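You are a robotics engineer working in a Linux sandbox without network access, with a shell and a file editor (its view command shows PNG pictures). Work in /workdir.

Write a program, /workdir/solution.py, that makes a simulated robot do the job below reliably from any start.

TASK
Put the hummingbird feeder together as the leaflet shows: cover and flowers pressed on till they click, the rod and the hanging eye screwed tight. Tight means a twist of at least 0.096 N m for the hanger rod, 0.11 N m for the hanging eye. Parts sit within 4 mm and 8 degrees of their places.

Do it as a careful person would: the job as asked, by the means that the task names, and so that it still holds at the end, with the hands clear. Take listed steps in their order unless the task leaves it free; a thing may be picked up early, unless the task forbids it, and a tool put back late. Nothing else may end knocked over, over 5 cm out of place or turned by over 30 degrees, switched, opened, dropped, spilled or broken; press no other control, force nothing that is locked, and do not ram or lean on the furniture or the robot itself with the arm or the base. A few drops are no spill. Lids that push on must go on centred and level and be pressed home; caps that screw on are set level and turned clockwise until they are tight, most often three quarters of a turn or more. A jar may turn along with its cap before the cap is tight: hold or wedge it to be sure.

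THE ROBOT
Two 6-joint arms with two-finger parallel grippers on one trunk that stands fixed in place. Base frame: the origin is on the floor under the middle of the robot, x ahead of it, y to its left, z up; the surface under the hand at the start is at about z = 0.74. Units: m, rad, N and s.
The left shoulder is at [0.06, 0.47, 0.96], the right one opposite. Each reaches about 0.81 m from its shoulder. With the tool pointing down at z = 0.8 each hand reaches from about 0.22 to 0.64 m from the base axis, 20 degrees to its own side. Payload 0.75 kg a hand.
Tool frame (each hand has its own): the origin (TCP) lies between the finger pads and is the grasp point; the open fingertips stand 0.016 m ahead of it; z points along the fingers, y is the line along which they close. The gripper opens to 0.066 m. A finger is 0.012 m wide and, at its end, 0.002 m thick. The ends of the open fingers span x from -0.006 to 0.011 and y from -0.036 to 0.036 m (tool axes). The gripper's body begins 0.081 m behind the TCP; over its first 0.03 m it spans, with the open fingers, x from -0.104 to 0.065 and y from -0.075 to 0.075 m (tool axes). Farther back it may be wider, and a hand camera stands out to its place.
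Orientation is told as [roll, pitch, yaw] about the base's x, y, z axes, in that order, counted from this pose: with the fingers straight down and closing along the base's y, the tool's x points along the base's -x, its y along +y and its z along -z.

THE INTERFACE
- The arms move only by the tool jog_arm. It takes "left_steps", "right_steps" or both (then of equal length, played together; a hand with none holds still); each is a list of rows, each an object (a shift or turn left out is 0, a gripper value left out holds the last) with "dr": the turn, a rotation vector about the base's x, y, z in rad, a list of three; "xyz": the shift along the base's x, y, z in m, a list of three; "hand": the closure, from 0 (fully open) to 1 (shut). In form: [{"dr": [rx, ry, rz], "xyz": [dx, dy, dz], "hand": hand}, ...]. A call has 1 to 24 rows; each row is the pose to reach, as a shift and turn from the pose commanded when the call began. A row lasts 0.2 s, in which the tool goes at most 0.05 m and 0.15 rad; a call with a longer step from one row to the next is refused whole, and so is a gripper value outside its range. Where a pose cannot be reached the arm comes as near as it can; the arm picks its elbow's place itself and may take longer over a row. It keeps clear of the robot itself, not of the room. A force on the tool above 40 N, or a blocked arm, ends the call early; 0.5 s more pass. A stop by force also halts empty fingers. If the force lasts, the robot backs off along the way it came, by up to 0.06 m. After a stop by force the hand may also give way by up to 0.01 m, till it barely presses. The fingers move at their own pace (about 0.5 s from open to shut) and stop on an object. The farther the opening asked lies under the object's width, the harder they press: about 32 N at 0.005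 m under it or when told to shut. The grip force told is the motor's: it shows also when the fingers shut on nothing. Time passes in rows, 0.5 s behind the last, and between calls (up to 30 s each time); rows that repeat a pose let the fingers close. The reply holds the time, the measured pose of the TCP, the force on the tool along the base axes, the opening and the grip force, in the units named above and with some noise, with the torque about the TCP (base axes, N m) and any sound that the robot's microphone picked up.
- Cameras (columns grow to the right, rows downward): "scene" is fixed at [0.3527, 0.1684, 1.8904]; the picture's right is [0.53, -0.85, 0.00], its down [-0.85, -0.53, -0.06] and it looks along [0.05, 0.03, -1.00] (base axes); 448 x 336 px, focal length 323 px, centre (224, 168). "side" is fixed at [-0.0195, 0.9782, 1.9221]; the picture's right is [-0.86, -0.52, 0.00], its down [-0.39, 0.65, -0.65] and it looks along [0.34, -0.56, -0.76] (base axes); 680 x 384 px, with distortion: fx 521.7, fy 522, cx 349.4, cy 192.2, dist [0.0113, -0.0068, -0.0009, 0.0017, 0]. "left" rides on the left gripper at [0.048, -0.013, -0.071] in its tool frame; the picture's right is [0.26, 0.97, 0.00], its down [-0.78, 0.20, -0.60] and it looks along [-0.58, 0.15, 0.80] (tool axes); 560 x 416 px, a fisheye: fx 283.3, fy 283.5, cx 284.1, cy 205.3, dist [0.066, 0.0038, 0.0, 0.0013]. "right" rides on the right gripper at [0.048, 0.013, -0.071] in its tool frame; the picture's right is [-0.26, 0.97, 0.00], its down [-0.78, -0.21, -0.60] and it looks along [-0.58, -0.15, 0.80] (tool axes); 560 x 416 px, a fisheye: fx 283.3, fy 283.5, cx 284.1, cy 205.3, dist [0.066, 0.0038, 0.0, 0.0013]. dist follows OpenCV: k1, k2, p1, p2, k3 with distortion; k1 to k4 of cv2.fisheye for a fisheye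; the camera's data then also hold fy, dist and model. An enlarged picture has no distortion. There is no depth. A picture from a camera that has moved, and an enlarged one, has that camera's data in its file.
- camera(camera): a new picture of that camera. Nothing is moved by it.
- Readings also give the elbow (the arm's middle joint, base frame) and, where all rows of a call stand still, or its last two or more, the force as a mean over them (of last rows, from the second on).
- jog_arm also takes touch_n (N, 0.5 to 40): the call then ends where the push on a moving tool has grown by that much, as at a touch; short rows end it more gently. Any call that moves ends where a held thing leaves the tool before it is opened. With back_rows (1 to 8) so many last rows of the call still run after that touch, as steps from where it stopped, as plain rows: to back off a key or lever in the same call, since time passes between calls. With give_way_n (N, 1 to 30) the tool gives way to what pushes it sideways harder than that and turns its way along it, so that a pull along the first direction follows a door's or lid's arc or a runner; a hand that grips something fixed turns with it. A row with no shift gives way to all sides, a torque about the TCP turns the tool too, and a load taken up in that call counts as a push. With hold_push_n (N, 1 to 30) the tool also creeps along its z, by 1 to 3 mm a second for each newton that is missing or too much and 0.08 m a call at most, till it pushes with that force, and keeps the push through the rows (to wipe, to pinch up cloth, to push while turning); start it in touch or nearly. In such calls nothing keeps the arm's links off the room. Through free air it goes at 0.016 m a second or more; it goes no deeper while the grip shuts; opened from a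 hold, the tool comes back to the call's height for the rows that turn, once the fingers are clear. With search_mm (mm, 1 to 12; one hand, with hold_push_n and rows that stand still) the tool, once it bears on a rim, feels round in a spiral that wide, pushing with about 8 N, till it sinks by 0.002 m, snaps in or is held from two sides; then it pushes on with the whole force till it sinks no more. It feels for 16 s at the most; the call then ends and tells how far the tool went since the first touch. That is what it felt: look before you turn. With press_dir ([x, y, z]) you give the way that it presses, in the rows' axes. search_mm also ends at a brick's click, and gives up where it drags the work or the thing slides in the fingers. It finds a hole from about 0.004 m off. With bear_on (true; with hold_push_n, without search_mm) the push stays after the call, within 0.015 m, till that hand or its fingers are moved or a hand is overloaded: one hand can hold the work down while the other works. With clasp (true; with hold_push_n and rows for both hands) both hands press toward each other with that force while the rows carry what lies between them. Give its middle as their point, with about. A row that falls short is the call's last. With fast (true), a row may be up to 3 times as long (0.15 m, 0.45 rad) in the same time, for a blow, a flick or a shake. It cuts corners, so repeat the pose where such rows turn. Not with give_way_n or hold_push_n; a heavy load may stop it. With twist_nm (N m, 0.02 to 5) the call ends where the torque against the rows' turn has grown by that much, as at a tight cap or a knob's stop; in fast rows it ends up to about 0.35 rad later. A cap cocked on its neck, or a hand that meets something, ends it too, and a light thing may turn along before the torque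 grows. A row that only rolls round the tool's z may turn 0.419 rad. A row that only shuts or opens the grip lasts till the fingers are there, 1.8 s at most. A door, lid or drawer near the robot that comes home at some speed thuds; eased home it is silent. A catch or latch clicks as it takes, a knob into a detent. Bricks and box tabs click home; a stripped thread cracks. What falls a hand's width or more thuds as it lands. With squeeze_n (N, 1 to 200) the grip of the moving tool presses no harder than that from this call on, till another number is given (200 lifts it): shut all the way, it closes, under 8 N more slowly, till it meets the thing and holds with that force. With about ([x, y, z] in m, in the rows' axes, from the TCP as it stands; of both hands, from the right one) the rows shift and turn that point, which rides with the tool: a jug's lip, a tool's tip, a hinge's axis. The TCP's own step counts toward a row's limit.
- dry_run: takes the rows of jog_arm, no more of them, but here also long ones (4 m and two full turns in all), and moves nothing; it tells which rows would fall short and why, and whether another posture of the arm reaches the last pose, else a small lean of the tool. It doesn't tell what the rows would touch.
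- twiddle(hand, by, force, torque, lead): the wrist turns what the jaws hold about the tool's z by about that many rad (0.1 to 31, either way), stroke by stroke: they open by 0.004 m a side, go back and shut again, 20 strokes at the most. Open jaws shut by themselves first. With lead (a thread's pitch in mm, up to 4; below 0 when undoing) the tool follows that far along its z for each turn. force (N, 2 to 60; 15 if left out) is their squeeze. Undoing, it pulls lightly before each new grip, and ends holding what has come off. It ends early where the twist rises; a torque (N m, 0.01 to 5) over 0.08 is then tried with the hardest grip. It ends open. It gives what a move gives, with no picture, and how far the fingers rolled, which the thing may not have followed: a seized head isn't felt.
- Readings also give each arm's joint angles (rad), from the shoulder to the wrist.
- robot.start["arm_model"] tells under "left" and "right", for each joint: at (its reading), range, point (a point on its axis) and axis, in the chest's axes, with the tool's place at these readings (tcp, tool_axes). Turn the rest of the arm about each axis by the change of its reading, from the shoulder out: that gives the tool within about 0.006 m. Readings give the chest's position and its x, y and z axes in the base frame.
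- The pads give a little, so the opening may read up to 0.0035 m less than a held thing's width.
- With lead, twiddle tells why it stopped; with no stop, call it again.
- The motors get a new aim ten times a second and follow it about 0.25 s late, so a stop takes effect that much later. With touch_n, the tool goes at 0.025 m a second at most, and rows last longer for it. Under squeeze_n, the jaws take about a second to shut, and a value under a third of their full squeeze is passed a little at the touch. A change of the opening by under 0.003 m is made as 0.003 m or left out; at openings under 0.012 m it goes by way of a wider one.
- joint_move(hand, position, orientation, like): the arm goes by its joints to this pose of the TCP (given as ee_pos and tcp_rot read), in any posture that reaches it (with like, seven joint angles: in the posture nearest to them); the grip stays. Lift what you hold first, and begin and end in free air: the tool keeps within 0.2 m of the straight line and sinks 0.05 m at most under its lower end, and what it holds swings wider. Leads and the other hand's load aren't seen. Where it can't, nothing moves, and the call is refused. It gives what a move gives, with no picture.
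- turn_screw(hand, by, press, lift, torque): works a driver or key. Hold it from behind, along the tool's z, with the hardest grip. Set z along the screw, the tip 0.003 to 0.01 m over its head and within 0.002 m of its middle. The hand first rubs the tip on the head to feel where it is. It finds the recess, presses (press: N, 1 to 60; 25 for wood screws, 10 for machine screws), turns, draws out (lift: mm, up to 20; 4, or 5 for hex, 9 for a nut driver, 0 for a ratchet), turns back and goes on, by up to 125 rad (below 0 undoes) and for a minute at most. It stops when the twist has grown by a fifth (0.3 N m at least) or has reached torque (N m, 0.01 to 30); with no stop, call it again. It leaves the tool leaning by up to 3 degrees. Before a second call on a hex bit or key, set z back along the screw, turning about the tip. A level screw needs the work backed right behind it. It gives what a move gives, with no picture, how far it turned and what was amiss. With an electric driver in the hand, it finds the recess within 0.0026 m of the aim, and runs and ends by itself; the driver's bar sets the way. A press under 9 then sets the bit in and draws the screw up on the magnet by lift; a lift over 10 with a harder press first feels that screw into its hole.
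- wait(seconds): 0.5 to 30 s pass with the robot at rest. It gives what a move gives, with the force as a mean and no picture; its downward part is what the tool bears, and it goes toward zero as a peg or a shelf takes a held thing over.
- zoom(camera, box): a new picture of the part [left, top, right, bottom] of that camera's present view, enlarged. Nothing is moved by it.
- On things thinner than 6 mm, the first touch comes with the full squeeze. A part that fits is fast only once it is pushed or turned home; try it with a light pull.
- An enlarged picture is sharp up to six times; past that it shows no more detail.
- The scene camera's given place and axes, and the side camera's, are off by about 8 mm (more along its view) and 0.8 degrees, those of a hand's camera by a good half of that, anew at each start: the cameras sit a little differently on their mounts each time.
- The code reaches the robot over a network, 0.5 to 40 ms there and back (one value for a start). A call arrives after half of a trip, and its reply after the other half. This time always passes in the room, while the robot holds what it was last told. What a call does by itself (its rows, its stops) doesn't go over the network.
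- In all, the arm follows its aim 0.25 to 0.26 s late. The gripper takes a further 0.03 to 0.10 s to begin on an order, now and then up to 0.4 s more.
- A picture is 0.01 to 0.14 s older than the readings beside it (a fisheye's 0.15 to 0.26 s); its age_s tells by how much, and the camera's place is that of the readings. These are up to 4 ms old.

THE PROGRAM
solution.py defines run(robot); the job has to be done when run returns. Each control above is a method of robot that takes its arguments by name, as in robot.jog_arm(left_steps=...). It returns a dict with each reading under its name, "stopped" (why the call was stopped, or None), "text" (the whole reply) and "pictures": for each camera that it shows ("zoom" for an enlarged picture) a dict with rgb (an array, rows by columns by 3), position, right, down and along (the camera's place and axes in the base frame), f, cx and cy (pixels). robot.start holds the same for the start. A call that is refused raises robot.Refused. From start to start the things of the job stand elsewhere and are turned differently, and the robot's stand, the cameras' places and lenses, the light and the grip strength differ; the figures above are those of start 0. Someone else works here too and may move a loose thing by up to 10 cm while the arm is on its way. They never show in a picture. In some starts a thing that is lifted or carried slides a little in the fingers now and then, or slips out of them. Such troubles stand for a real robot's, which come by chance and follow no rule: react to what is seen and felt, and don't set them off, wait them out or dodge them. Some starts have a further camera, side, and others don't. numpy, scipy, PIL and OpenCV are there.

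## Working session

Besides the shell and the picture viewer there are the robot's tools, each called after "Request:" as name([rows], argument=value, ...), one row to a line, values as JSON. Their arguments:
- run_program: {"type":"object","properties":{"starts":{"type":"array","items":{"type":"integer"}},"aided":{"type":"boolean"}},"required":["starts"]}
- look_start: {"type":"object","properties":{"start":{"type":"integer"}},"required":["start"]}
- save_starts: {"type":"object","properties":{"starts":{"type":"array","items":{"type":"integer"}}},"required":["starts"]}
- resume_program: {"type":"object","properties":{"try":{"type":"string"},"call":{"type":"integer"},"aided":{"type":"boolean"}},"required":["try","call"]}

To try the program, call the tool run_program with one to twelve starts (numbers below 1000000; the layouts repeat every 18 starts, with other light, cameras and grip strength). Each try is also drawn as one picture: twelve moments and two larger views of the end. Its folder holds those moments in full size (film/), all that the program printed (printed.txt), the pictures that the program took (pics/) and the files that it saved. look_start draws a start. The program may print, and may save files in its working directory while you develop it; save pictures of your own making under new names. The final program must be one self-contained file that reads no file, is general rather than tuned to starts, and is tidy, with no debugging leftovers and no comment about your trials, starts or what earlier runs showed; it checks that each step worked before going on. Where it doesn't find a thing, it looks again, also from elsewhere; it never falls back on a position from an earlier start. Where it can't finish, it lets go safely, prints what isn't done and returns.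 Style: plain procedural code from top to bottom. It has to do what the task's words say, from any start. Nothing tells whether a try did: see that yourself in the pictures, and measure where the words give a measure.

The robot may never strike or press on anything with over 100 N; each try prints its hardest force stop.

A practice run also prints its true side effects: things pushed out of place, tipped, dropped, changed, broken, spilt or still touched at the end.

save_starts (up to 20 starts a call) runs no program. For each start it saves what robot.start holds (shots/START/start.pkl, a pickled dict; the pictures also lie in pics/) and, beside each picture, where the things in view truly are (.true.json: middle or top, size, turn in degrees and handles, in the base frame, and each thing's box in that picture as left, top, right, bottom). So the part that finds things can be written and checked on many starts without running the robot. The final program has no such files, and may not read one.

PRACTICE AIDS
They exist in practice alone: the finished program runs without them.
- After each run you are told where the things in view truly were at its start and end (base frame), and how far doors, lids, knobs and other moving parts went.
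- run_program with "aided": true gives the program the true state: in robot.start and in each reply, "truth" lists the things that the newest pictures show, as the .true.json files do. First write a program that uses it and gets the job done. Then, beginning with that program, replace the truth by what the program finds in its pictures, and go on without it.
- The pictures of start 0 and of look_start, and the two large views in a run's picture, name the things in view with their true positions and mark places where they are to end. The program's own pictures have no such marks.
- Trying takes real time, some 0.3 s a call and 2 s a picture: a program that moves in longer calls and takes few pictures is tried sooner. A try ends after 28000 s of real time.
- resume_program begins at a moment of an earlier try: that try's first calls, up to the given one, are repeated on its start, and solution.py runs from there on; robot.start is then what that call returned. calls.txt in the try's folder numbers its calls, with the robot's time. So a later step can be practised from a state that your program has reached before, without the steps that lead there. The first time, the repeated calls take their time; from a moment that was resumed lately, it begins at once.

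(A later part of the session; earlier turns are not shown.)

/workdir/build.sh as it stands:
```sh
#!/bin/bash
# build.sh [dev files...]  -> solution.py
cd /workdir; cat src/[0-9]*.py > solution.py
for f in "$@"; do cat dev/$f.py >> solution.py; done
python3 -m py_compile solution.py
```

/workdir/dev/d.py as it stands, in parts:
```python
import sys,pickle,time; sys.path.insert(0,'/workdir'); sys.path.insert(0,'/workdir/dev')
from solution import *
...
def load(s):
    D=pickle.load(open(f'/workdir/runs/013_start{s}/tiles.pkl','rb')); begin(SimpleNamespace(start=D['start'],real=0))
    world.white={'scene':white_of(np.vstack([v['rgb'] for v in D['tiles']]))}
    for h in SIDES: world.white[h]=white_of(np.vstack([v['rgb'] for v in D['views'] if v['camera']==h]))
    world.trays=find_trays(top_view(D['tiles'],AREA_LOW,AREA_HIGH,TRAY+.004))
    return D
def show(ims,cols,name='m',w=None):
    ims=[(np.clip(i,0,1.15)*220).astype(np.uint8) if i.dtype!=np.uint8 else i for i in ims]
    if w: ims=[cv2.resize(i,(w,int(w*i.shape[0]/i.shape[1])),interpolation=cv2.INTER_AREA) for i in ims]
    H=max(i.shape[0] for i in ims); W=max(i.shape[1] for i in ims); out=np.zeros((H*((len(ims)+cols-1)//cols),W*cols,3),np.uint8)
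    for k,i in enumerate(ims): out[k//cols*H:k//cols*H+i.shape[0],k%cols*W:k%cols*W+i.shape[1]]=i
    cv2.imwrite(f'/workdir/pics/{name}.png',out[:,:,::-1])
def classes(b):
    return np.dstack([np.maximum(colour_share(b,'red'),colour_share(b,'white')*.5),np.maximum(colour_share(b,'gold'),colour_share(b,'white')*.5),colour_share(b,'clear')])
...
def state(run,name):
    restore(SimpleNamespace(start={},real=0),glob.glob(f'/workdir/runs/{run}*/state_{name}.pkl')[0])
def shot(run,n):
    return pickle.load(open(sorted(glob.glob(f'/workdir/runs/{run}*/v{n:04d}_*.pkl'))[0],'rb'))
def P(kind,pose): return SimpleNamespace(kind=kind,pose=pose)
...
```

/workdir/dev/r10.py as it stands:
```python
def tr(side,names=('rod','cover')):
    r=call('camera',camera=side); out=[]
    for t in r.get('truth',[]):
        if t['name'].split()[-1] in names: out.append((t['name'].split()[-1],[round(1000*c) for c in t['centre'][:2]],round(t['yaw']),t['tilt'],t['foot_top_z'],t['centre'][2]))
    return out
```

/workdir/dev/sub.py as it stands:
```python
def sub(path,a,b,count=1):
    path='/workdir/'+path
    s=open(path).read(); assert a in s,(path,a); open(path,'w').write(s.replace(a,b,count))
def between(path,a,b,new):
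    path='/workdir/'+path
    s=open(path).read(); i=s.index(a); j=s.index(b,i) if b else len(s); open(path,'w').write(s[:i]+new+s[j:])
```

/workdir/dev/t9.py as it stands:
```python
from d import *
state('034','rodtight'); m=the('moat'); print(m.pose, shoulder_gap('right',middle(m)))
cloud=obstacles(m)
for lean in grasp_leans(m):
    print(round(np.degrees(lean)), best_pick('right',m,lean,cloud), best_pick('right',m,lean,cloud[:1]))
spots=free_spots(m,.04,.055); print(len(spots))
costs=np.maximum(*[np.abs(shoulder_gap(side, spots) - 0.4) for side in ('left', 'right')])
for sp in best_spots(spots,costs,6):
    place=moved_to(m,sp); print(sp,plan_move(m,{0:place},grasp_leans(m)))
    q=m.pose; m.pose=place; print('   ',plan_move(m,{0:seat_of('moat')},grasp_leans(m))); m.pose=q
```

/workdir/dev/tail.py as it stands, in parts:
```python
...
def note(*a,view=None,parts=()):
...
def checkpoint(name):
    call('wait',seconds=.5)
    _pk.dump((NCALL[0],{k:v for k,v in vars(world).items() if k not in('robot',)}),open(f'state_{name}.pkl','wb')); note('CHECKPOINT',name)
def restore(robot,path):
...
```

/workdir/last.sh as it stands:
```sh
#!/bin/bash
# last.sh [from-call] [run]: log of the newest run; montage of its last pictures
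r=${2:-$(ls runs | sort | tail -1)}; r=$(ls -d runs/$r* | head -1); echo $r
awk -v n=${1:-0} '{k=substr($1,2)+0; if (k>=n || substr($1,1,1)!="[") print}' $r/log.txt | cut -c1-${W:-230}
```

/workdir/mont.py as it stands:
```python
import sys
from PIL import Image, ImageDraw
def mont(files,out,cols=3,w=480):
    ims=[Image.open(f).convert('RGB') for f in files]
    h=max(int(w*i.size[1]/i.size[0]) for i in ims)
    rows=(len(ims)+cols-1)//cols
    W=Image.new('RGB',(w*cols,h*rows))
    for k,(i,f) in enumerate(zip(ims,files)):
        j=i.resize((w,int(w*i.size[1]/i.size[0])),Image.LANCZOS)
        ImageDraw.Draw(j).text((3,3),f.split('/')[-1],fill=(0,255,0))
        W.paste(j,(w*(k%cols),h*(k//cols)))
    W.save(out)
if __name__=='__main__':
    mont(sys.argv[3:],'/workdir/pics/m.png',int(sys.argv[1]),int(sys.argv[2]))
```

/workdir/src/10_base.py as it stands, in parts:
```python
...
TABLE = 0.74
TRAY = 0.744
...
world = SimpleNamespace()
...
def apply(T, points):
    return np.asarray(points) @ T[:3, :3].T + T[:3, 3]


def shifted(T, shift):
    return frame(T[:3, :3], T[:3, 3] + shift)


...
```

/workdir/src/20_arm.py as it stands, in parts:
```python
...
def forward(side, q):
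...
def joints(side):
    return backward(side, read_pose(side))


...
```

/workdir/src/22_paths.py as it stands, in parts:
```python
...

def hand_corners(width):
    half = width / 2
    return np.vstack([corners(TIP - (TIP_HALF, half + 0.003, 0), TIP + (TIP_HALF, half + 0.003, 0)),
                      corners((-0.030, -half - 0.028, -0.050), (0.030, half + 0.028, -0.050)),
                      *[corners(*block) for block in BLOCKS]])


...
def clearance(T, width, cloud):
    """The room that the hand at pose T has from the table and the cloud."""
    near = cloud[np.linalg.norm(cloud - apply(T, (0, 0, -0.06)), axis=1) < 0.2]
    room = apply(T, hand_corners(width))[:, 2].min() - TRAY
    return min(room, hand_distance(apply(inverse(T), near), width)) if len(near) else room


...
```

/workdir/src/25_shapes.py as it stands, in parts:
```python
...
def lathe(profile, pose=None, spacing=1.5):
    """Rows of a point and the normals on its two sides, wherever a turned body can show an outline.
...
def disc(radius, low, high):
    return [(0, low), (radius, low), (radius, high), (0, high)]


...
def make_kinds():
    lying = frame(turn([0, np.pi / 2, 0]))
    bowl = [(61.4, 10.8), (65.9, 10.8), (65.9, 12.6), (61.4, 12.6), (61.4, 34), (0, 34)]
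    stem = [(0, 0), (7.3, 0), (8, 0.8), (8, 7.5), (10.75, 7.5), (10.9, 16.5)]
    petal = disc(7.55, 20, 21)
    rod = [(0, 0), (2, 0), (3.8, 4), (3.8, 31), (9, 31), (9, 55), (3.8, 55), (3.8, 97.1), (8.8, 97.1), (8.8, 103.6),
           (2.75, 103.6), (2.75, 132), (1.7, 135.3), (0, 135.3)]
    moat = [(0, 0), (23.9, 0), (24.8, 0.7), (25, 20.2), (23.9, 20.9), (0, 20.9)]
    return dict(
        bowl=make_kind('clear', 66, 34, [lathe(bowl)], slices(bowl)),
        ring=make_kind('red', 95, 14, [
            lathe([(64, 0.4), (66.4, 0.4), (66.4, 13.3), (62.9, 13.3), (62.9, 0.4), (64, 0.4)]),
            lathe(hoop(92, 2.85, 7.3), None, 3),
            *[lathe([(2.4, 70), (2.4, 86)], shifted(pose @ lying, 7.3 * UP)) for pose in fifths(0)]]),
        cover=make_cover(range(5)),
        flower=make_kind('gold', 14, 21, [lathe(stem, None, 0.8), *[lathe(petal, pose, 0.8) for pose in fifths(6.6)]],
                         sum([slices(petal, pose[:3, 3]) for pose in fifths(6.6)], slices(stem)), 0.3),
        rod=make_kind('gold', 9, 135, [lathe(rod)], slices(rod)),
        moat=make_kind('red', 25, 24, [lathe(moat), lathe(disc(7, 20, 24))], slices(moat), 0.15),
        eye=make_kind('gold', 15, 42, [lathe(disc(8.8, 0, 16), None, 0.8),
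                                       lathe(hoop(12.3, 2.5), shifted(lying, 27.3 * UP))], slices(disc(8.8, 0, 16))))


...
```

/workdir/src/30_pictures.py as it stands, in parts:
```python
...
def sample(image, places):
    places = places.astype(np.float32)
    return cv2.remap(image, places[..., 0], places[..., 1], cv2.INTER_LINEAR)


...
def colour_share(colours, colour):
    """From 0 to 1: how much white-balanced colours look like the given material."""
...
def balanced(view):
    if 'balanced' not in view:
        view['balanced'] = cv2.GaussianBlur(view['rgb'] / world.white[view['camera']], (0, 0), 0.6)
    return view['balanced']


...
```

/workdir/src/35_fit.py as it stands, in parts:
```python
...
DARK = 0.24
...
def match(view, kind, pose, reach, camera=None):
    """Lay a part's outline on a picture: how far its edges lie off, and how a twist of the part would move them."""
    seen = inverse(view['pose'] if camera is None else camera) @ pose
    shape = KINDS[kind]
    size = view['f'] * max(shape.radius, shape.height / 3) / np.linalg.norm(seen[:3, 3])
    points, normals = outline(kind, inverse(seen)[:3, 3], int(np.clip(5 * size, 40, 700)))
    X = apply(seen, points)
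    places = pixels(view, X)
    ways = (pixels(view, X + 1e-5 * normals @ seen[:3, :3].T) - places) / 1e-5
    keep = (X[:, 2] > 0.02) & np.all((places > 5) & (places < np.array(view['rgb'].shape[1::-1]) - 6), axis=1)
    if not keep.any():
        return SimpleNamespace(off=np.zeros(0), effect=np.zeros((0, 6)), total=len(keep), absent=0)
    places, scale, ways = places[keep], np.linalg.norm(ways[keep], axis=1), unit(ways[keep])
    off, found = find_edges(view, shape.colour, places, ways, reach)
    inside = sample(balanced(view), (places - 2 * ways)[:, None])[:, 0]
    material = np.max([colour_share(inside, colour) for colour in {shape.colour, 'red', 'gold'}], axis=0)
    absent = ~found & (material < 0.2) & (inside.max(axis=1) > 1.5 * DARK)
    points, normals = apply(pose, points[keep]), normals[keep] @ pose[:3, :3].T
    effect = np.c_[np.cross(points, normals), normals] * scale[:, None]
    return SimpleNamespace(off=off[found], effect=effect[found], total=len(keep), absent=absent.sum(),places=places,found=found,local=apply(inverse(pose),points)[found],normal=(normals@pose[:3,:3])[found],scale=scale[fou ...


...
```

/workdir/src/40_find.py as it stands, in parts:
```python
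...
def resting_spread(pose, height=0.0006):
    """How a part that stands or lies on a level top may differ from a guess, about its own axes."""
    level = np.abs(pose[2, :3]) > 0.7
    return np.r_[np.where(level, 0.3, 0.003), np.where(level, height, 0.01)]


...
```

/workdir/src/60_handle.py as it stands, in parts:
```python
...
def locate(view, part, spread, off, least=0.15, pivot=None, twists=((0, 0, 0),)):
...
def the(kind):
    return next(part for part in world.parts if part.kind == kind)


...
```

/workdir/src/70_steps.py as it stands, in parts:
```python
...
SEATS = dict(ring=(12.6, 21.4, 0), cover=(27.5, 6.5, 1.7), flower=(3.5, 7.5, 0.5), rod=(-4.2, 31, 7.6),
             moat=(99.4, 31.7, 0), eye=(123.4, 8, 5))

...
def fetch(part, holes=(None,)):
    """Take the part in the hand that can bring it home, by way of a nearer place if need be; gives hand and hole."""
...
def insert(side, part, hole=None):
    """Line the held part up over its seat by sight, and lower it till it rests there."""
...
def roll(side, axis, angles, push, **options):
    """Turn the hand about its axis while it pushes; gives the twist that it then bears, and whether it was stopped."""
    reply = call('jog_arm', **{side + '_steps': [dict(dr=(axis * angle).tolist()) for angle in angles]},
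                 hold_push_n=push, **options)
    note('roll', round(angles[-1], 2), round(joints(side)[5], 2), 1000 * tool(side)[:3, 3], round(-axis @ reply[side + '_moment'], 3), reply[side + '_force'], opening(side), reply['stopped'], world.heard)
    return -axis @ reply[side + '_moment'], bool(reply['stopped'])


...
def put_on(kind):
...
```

```bash
cd /workdir && python3 - <<'EOF'
import sys; sys.path.insert(0,'/workdir/dev')
from sub import *
sub('src/22_paths.py',"""    room = apply(T, hand_corners(width))[:, 2].min() - TRAY
""","""    heights = apply(T, hand_corners(width))[:, 2]
    room = min(heights[:8].min() - TABLE, heights[8:].min() - TRAY - 0.004)
""")
sub('src/22_paths.py',"def hand_corners(width):\n","def hand_corners(width):\n    \"\"\"Corners of the hand in the tool's axes; the first eight are the fingertips.\"\"\"\n")
EOF
cat > dev/r13.py <<'EOF'
def run(robot):
    restore(robot,'/workdir/runs/034_start0/state_rodtight.pkl')
    put_on('moat'); note(tr('left',('moat','rod','cover')))
    checkpoint('moat')
    eye=the('eye'); side,_=fetch(eye)
    checkpoint('eyeheld')
    insert(side,eye); note(tr('left',('moat','rod','eye')))
    checkpoint('eyeon')
EOF
./build.sh tail r10 r13; cd dev; python3 t9.py | tail -18
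```

```text
10 (inf, np.float64(0.0)) (inf, np.float64(0.0))
20 (inf, np.float64(0.0)) (inf, np.float64(0.0))
30 (inf, np.float64(0.0)) (inf, np.float64(0.0))
40 (np.float64(1.0893610200211195), np.float64(0.2617993877991494)) (np.float64(1.0719626560350257), np.float64(0.5235987755982988))
50 (inf, np.float64(0.0)) (inf, np.float64(0.0))
1810
[0.37 0.  ] (np.float64(1.9021674091498784), 'right', np.float64(0.6981317007977318), 0)
    (np.float64(0.09157119868302381), 'left', np.float64(0.0), 0)
[0.4 0. ] (np.float64(1.8984605561100696), 'right', np.float64(0.6981317007977318), 0)
    (np.float64(0.16754561591693432), 'left', np.float64(0.17453292519943295), 0)
[ 0.37 -0.03] (np.float64(1.9167272595029274), 'right', np.float64(0.6981317007977318), 0)
    (np.float64(0.19313307214458866), 'left', np.float64(0.17453292519943295), 0)
[0.38 0.03] (np.float64(1.9053639872088837), 'right', np.float64(0.6981317007977318), 0)
    (np.float64(0.08112050480641998), 'left', np.float64(0.0), 0)
[0.44 0.  ] (np.float64(1.907351029054236), 'right', np.float64(0.6981317007977318), 0)
    (np.float64(0.25581608153499313), 'left', np.float64(0.17453292519943295), 0)
[ 0.4  -0.03] (np.float64(1.8916274711326), 'right', np.float64(0.6981317007977318), 0)
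    (np.float64(0.25877035927088665), 'left', np.float64(0.17453292519943295), 0)
```

Request:
resume_program(try="034_start0", call=431, aided=true)

```text
start 0: the program crashed; ended at 1037 s after 81 calls; force stops 0; side effects: none; picture: runs/035_start0/film.png
truly, at the start (base frame, m): nectar bowl middle [0.559, 0.286, 0.757], turned -135.0 degrees; perch ring middle [0.45, 0.585, 0.751], turned -90.0 degrees; ant moat middle [0.693, -0.178, 0.752], turned 27.0 degrees; feeder cover middle [0.565, 0.023, 0.757], turned -94.0 degrees; feeding flower middle [0.364, 0.07, 0.754], turned -90.0 degrees; feeding flower middle [0.364, 0.008, 0.754], turned -90.0 degrees; feeding flower middle [0.364, -0.054, 0.754], turned -90.0 degrees; feeding flower middle [0.447, 0.099, 0.754], turned -168.0 degrees; feeding flower middle [0.55, 0.13, 0.75], turned 11.0 degrees; hanger rod middle [0.618, 0.606, 0.753], turned -180.0 degrees; hanging eye middle [0.422, -0.117, 0.765], turned -90.0 degrees; cream parts tray middle [0.482, -0.025, 0.747], turned -90.0 degrees
truly, at the end (base frame, m): nectar bowl middle [0.438, 0.227, 0.757], turned -150.0 degrees; perch ring middle [0.437, 0.227, 0.759], turned 179.0 degrees; ant moat middle [0.437, 0.226, 0.88], turned 146.0 degrees; feeder cover middle [0.438, 0.227, 0.781], turned 109.0 degrees; feeding flower middle [0.479, 0.241, 0.781], turned -21.0 degrees; feeding flower middle [0.437, 0.271, 0.781], turned 49.0 degrees; feeding flower middle [0.396, 0.24, 0.781], turned 133.0 degrees; feeding flower middle [0.464, 0.191, 0.781], turned 120.0 degrees; feeding flower middle [0.412, 0.191, 0.781], turned 7.0 degrees; hanger rod middle [0.438, 0.227, 0.832], turned -178.0 degrees; hanging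 eye middle [0.368, -0.001, 0.765], turned -126.0 degrees; cream parts tray middle [0.482, -0.025, 0.747], turned -90.0 degrees; brown parts tray middle [0.647, -0.099, 0.537], turned -90.0 degrees
truly, parts that move: trash can lid turns from 0 (shut) to 94 (open) degrees: -0 at the start, -0 to -0 on the way, -0 at the end
Traceback (most recent call last):
  File "solution.py", line 1555, in run
    eye=the('eye'); side,_=fetch(eye)
                           ~~~~~^^^^^
  File "solution.py", line 1286, in fetch
    take(side, part, lean)
    ~~~~^^^^^^^^^^^^^^^^^^
  File "solution.py", line 1204, in take
    look_at(side, part)
    ~~~~~~~^^^^^^^^^^^^
  File "solution.py", line 1121, in look_at
    locate(close_view(side, box_of(part, off + 0.003)), part, resting_spread(part.pose, 2e-5), off,
    ~~~~~~^^^^^^^^^^^^^^^^^^^^^^^^^^^^^^^^^^^^^^^^^^^^^^^^^^^^^^^^^^^^^^^^^^^^^^^^^^^^^^^^^^^^^^^^^
  File "solution.py", line 1115, in locate
    raise Trouble(f'the {part.kind} is not where it was')
<run_path>.Trouble: the eye is not where it was
```

```bash
cd /workdir && W=200 ./last.sh
```

```text
runs/035_start0
[431] TAKE moat right 40.0 [ 696.19 -174.7   751.96]
[438] locate moat 0.29 [2.55 0.56 0.  ] [-0.02  0.04 -0.03] v0438_1
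[444] lower 15.2 [ -1.27  -1.38 -16.71] stopped in row 7 (right hand): the force on the tool changed by as much as was asked; the commanded pose now lies on the row's line, as far along as the tool go
[445] grip [-0.95 -1.42 -1.56] 0.0489 32.4
[450] locate moat 0.47 [-0.17 -0.47 -0.28] [2.22 1.16 0.58] v0450_2
[452] lower 16.0 [ 2.01  1.67 -8.61] stopped in row 7 (right hand): the force on the tool changed by as much as was asked; the commanded pose now lies on the row's line, as far along as the tool got [
[456] locate moat 0.34 [ 1.35 -1.37  0.  ] [-0.01  0.07 -0.03] v0456_3
[456] PLAN moat 0.0738746835700708 left 0.0 None
[456] TAKE moat left 0.0 [384.48  30.8  755.96]
[463] locate moat 0.4 [ 1.3 -0.5  0. ] [-0.01  0.03  0.02] v0463_4
[468] lower 15.1 [ -1.19   0.57 -14.72] None [2.1, -2.1, 2.7]
[469] grip [-0.94  0.07 -0.04] 0.0489 32.4
[473] locate moat 0.53 [-0.64  0.21  0.85] [-0.57 -1.29  0.11] v0473_5
[473] locate cover 0.53 [ 1.92 -0.84 -0.  ] [-0. -0.  0.] v0473_6
[475] settled [-0.41  0.17 35.36]
[476] locate moat 0.55 [-0.19 -0.    0.71] [0.36 0.89 0.18] v0476_7
[476] locate cover 0.5 [ 0.05 -0.09  0.  ] [-0. -0. -0.] v0476_8
[477] settled [ 0.04 -0.33 34.88]
[478] lower 39.7 [ -0.23  -0.32 -33.02] stopped in row 14 (left hand): the force on the tool changed by as much as was asked; the commanded pose now lies on the row's line, as far along as the tool go
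[478] z [-0.19 -0.66  1.86]
[481] [('moat', [437, 226], 146, 0, [0.868, 0.892], 0.88), ('cover', [438, 227], 109, 0, [0.767, 0.794], 0.781), ('rod', [438, 227], -178, 0, [0.764, 0.899], 0.832)]
[482] CHECKPOINT moat
[482] TAKE eye right 0.0 [ 425.12 -115.27  765.01]
[488] locate eye 0.31 [-0.2   0.23  0.  ] [ 0.    0.07 -0.38] v0488_9
[493] lower 15.8 [ -0.1   -0.35 -16.6 ] None [1.2, 1.5, 2.5]
[494] grip [-0.58 -1.07 -1.02] 0.0167 31.6
[497] locate eye 0.3 [-0.15 -0.1   0.14] [-0.12  0.68 -0.03] v0497_10
[500] lower 16.0 [  0.5   -0.76 -10.1 ] stopped in row 6 (right hand): the force on the tool changed by as much as was asked; the commanded pose now lies on the row's line, as far along as the tool go
[504] locate eye 0.35 [ 0.13 -0.27  0.  ] [ 0.06  0.12 -0.67] v0504_11
[504] PLAN eye 0.29795168654050563 left 0.0 None
[504] TAKE eye left 0.0 [370.03   0.36 765.01]
[512] locate eye -0.13 [-0.05  1.2   0.  ] [ 0.02 -0.08  0.85] v0512_12
```

```bash
cd /workdir && python3 mont.py 4 420 runs/035_start0/v0438*.jpg runs/035_start0/v0450*.jpg runs/035_start0/v0463*.jpg runs/035_start0/v0476_7.jpg runs/035_start0/v0488*.jpg runs/035_start0/v0497*.jpg runs/035_start0/v0504*.jpg runs/035_start0/v0512*.jpg
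```

```text
(no output)
```

View /workdir/pics/m.png

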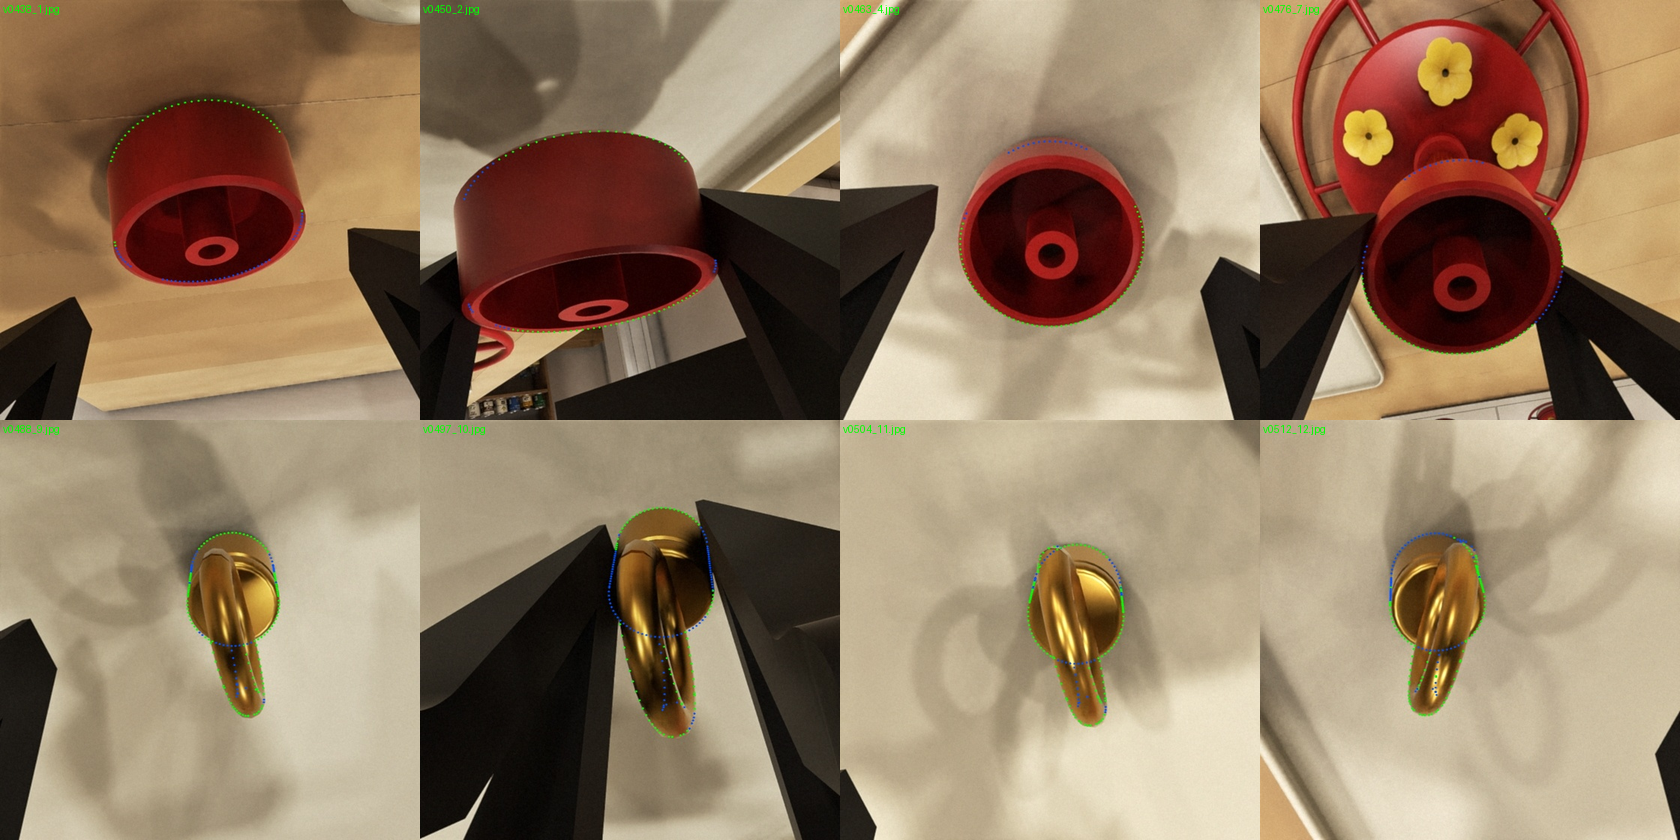

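```bash
cd /workdir/dev && cat > t8.py <<'EOF'
from d import *
state('035','moat'); ims=[]
for n in (504,512):
    v,parts,tools=shot('035',n); b=balanced(v)+.03
    c=lambda im: cv2.resize(im[120:420,150:400],None,fx=2,fy=2,interpolation=cv2.INTER_NEAREST)
    ims+= [c(v['rgb']), c(cv2.applyColorMap((np.clip(b[...,2]/b[...,1],0,1)*255).astype(np.uint8),cv2.COLORMAP_TURBO)[...,::-1].copy()), c(classes(balanced(v)))]
    print(world.white)
    for y in range(140,200,5): print(n,y,b[y,280 if n==512 else 325],round(float(b[y,280 if n==512 else 325,2]/b[y,280 if n==512 else 325,1]),2))
show(ims,3)
EOF
python3 t8.py
```

```text
{'scene': array([231., 223., 207.], dtype=float32), 'left': array([226., 215., 192.], dtype=float32), 'right': array([218., 209., 187.], dtype=float32)}
504 140 [0.8955 0.8665 0.8173] 0.94
504 145 [0.8878 0.856  0.8055] 0.94
504 150 [0.8808 0.8494 0.8024] 0.94
504 155 [0.8457 0.8171 0.7605] 0.93
504 160 [0.8358 0.8088 0.7584] 0.94
504 165 [0.7245 0.6735 0.6108] 0.91
504 170 [0.8123 0.6522 0.4382] 0.67
504 175 [0.8196 0.6534 0.4449] 0.68
504 180 [0.8091 0.6453 0.4292] 0.67
504 185 [0.7974 0.6354 0.4238] 0.67
504 190 [0.66   0.5206 0.3288] 0.63
504 195 [0.5744 0.4032 0.1784] 0.44
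{'scene': array([231., 223., 207.], dtype=float32), 'left': array([226., 215., 192.], dtype=float32), 'right': array([218., 209., 187.], dtype=float32)}
512 140 [0.5723 0.5283 0.4795] 0.91
512 145 [0.5444 0.5026 0.4585] 0.91
512 150 [0.4632 0.4261 0.3741] 0.88
512 155 [0.4277 0.3906 0.3331] 0.85
512 160 [0.4044 0.3713 0.3196] 0.86
512 165 [0.3858 0.3432 0.2987] 0.87
512 170 [0.6701 0.5663 0.4501] 0.79
512 175 [0.7515 0.5829 0.3702] 0.64
512 180 [0.7161 0.532  0.2828] 0.53
512 185 [0.7208 0.5172 0.2528] 0.49
512 190 [0.7302 0.5182 0.237 ] 0.46
512 195 [0.7634 0.543  0.2504] 0.46
```

View /workdir/pics/m.png

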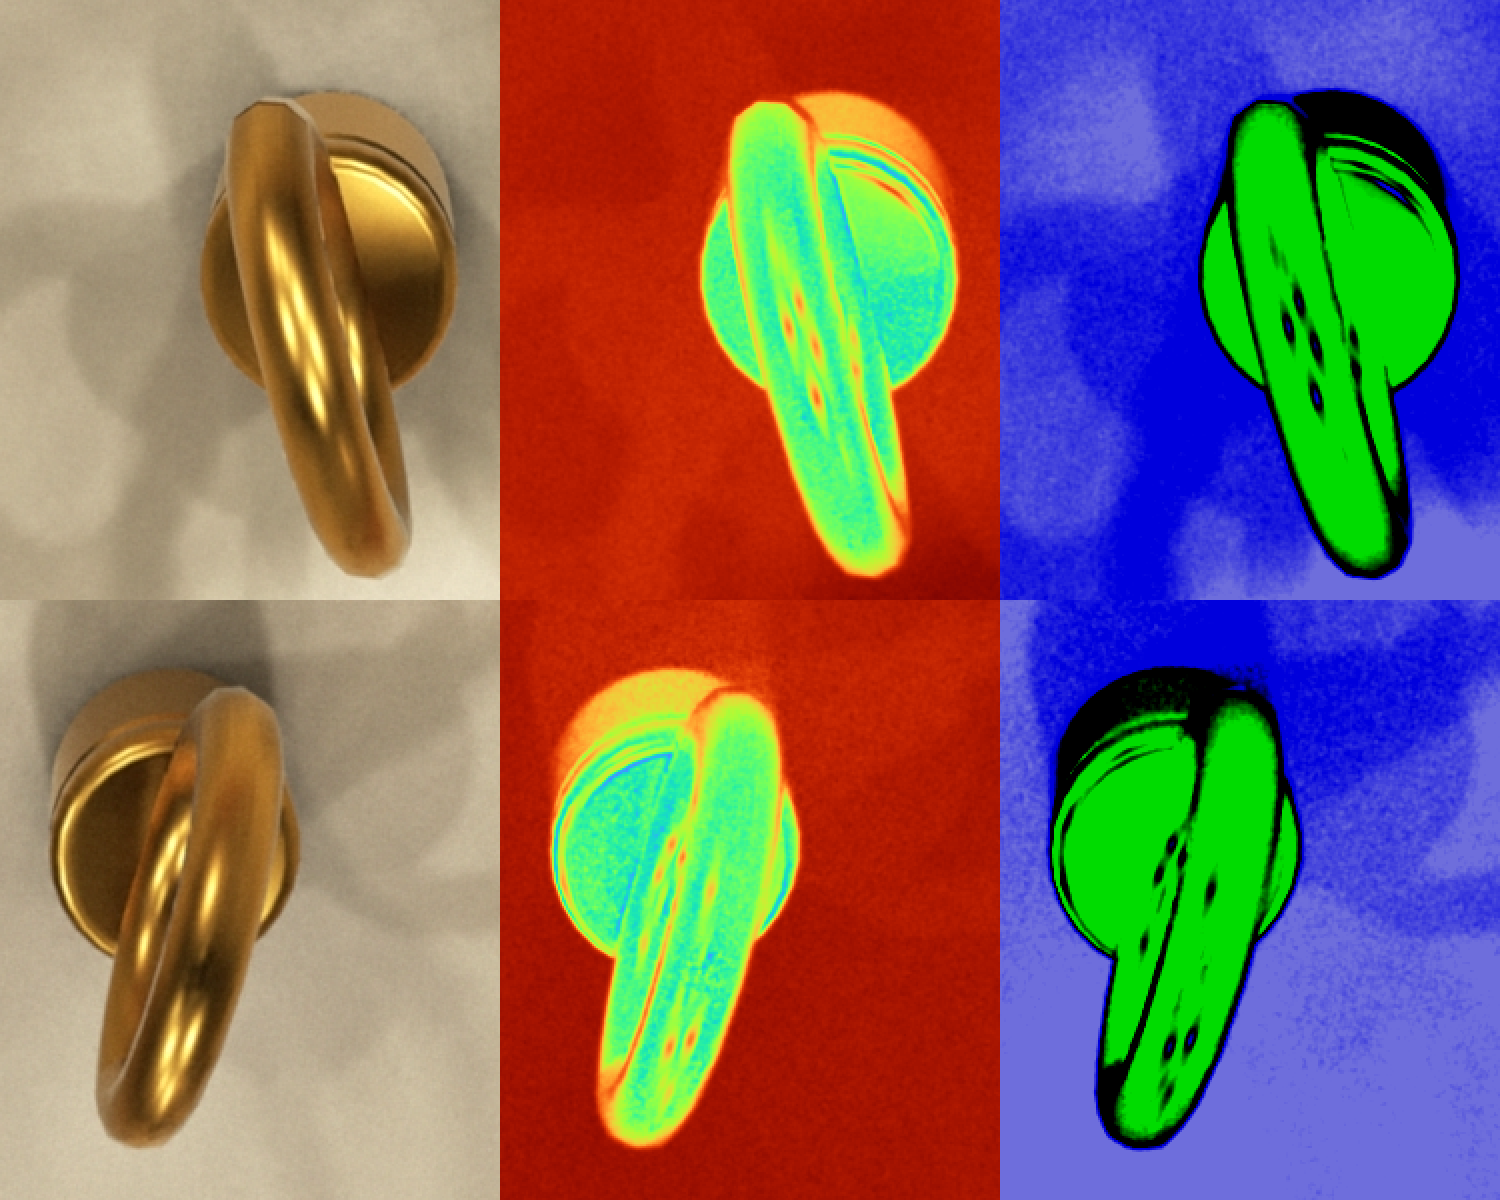

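```bash
cd /workdir && python3 - <<'EOF'
import sys; sys.path.insert(0,'/workdir/dev')
from sub import *
sub('src/25_shapes.py',"[lathe(disc(8.8, 0, 16), None, 0.8),","[lathe([(8.8, 15.6), (8.8, 16), (0, 16)], None, 0.8),")
sub('src/35_fit.py',"""    inside = sample(balanced(view), (places - 2 * ways)[:, None])[:, 0]
    material = np.max([colour_share(inside, colour) for colour in {shape.colour, 'red', 'gold'}], axis=0)
    absent = ~found & (material < 0.2) & (inside.max(axis=1) > 1.5 * DARK)""","""    inside = sample(balanced(view), places[:, None] - ways[:, None] * [[2], [5]])
    material = np.max([colour_share(inside, colour) for colour in {shape.colour, 'red', 'gold'}], axis=(0, 2))
    absent = ~found & (material < 0.2) & (inside[:, 0].max(axis=1) > 1.5 * DARK)""")
sub('src/70_steps.py',"moat=(99.4, 31.7, 0), eye=(123.4, 8, 5))","moat=(100, 31.7, 0), eye=(124, 8, 5))")
EOF
cat > dev/r13.py <<'EOF'
def run(robot):
    restore(robot,'/workdir/runs/035_start0/state_moat.pkl'); NCALL[0]=504
    eye=the('eye'); eye.pose=_pk.load(open('/workdir/runs/035_start0/v0504_11.pkl','rb'))[1][0][1]
    world.arms['right'].parked=False; world.arms['right'].lead*=0
    side,_=fetch(eye)
    checkpoint('eyeheld')
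    insert(side,eye); note(tr('left',('moat','rod','eye')))
    checkpoint('eyeon')
    axis = forward(side, joints(side) + world.arms[side].lead)[:3, 2]
    for k in range(3):
        roll(side,axis,np.linspace(0,1.5,11)[1:],5,twist_nm=.1); note(tr('left',('moat','rod','eye')))
EOF
./build.sh tail r10 r13; cd dev; cat > t8.py <<'EOF'
from d import *
state('035','moat'); ims=[]
for n in (488,504,512):
    v,parts,tools=shot('035',n)
    for dx in ((0,0,0),(.003,0,0),(-.002,.003,0)):
        q=P('eye',shifted(parts[0][1],dx)); locate(v,q,resting_spread(q.pose,2e-5),.005,-1)
EOF
python3 t8.py
```

```text
[482] locate eye 0.59 [-0.1478 -0.2465  0.0008] [-0.0377  0.1884 -0.3782] v0482_1
[482] locate eye 0.41 [-3.1418 -0.2884  0.0044] [ 0.0304  0.0595 -3.7224] v0482_2
[482] locate eye 0.6 [ 1.8572 -3.2374 -0.0021] [-0.0461  0.1854 -0.3769] v0482_3
[482] locate eye 0.5 [-0.0975 -0.0469  0.0006] [-0.0029  0.1135 -0.0313] v0482_4
[482] locate eye 0.51 [-3.1078 -0.0438  0.0067] [ 0.0004  0.1193 -0.1243] v0482_5
[482] locate eye 0.5 [ 1.9102 -3.053  -0.0072] [-0.0124  0.1188  0.005 ] v0482_6
[482] locate eye 0.34 [-0.0494  0.0171  0.    ] [ 0.0359  0.0371 -0.013 ] v0482_7
[482] locate eye 0.31 [-3.0384  0.019   0.002 ] [ 0.0375  0.0238 -0.0002] v0482_8
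[482] locate eye 0.34 [ 1.9583 -2.9784 -0.0058] [0.0204 0.0106 0.0175] v0482_9
```

Request:
resume_program(try="035_start0", call=504, aided=true)

```text
start 0: the program ran to its end; ended at 1098 s after 40 calls; force stops 0; side effects: feeder eye is still touched; picture: runs/036_start0/film.png
truly, at the start (base frame, m): nectar bowl middle [0.559, 0.286, 0.757], turned -135.0 degrees; perch ring middle [0.45, 0.585, 0.751], turned -90.0 degrees; ant moat middle [0.693, -0.178, 0.752], turned 27.0 degrees; feeder cover middle [0.565, 0.023, 0.757], turned -94.0 degrees; feeding flower middle [0.364, 0.07, 0.754], turned -90.0 degrees; feeding flower middle [0.364, 0.008, 0.754], turned -90.0 degrees; feeding flower middle [0.364, -0.054, 0.754], turned -90.0 degrees; feeding flower middle [0.447, 0.099, 0.754], turned -168.0 degrees; feeding flower middle [0.55, 0.13, 0.75], turned 11.0 degrees; hanger rod middle [0.618, 0.606, 0.753], turned -180.0 degrees; hanging eye middle [0.422, -0.117, 0.765], turned -90.0 degrees; cream parts tray middle [0.482, -0.025, 0.747], turned -90.0 degrees
truly, at the end (base frame, m): nectar bowl middle [0.435, 0.227, 0.757], turned -151.0 degrees; perch ring middle [0.434, 0.227, 0.759], turned 179.0 degrees; ant moat middle [0.435, 0.225, 0.88], turned 146.0 degrees; feeder cover middle [0.435, 0.226, 0.781], turned 108.0 degrees; feeding flower middle [0.477, 0.24, 0.781], turned -21.0 degrees; feeding flower middle [0.435, 0.27, 0.781], turned 48.0 degrees; feeding flower middle [0.393, 0.24, 0.781], turned 133.0 degrees; feeding flower middle [0.461, 0.191, 0.781], turned 119.0 degrees; feeding flower middle [0.409, 0.191, 0.781], turned 6.0 degrees; hanger rod middle [0.435, 0.226, 0.832], turned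 -178.0 degrees; hanging eye middle [0.436, 0.226, 0.917], turned -156.0 degrees; cream parts tray middle [0.482, -0.025, 0.747], turned -90.0 degrees; hummingbird feeder leaflet middle [0.814, 0.287, 0.873], turned -92.0 degrees; cream parts tray middle [0.49, 0.596, 0.747], turned -90.0 degrees
truly, parts that move: trash can lid turns from 0 (shut) to 94 (open) degrees: -0 at the start, -0 to -0 on the way, -0 at the end
```

```bash
cd /workdir && W=230 ./last.sh; python3 mont.py 3 560 $(ls runs/036_start0/v*.jpg)
```

```text
runs/036_start0
[504] PLAN eye 0.2979497868780231 left 0.0 None
[504] TAKE eye left 0.0 [370.03   0.36 765.01]
[512] locate eye 0.38 [0.53 1.7  0.  ] [0.02 0.01 0.95] v0512_1
[517] lower 15.9 [ -0.39   0.73 -17.3 ] None [1.7, -3.8, 2.2]
[518] grip [-2.86 -0.58 -1.99] 0.017 32.3
[519] CHECKPOINT eyeheld
[524] locate eye 0.39 [-0.6   0.42  0.24] [-1.59 -0.34 -0.77] v0524_2
[524] locate cover 0.6 [ 0.08 -0.34  0.  ] [ 0.  0. -0.] v0524_3
[529] settled [ 0.23 -1.58 10.41]
[530] locate eye 0.42 [-0.58 -0.86  0.21] [-0.7  -0.7  -0.32] v0530_4
[530] locate cover 0.55 [-0.28 -0.38  0.  ] [ 0.  0. -0.] v0530_5
[535] settled [ 0.27 -0.05 12.77]
[536] lower 16.0 [-0.25  0.1  -8.71] stopped in row 5 (left hand): the force on the tool changed by as much as was asked; the commanded pose now lies on the row's line, as far along as the tool got [-0.7, 0.8, 3.3]
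[536] z [0.03 0.06 4.06]
[537] [('moat', [436, 226], 147, 0, [0.868, 0.892], 0.88), ('rod', [437, 226], -178, 0, [0.764, 0.899], 0.832), ('eye', [437, 226], 110, 0, [0.896, 0.938], 0.917)]
[538] CHECKPOINT eyeon
[539] roll 1.5 -0.97 [437.66 228.82 912.98] 0.04 [-6.2, 5.0, 5.9] 0.017 None []
[540] [('moat', [434, 225], 147, 0, [0.868, 0.892], 0.88), ('rod', [435, 226], -178, 0, [0.764, 0.899], 0.832), ('eye', [435, 226], 21, 0, [0.896, 0.938], 0.917)]
[541] roll 1.5 0.51 [437.38 227.74 912.11] 0.042 [-1.6, -1.0, 8.9] 0.017 None []
[542] [('moat', [434, 226], 147, 0, [0.868, 0.892], 0.88), ('rod', [435, 226], -178, 0, [0.764, 0.899], 0.832), ('eye', [435, 226], -66, 0, [0.896, 0.938], 0.917)]
[543] roll 1.5 1.99 [437.53 227.31 911.43] 0.042 [2.8, -2.3, 8.4] 0.0173 None []
[544] [('moat', [435, 225], 146, 0, [0.868, 0.893], 0.88), ('rod', [435, 226], -178, 0, [0.764, 0.9], 0.832), ('eye', [436, 226], -156, 0, [0.896, 0.938], 0.917)]
```

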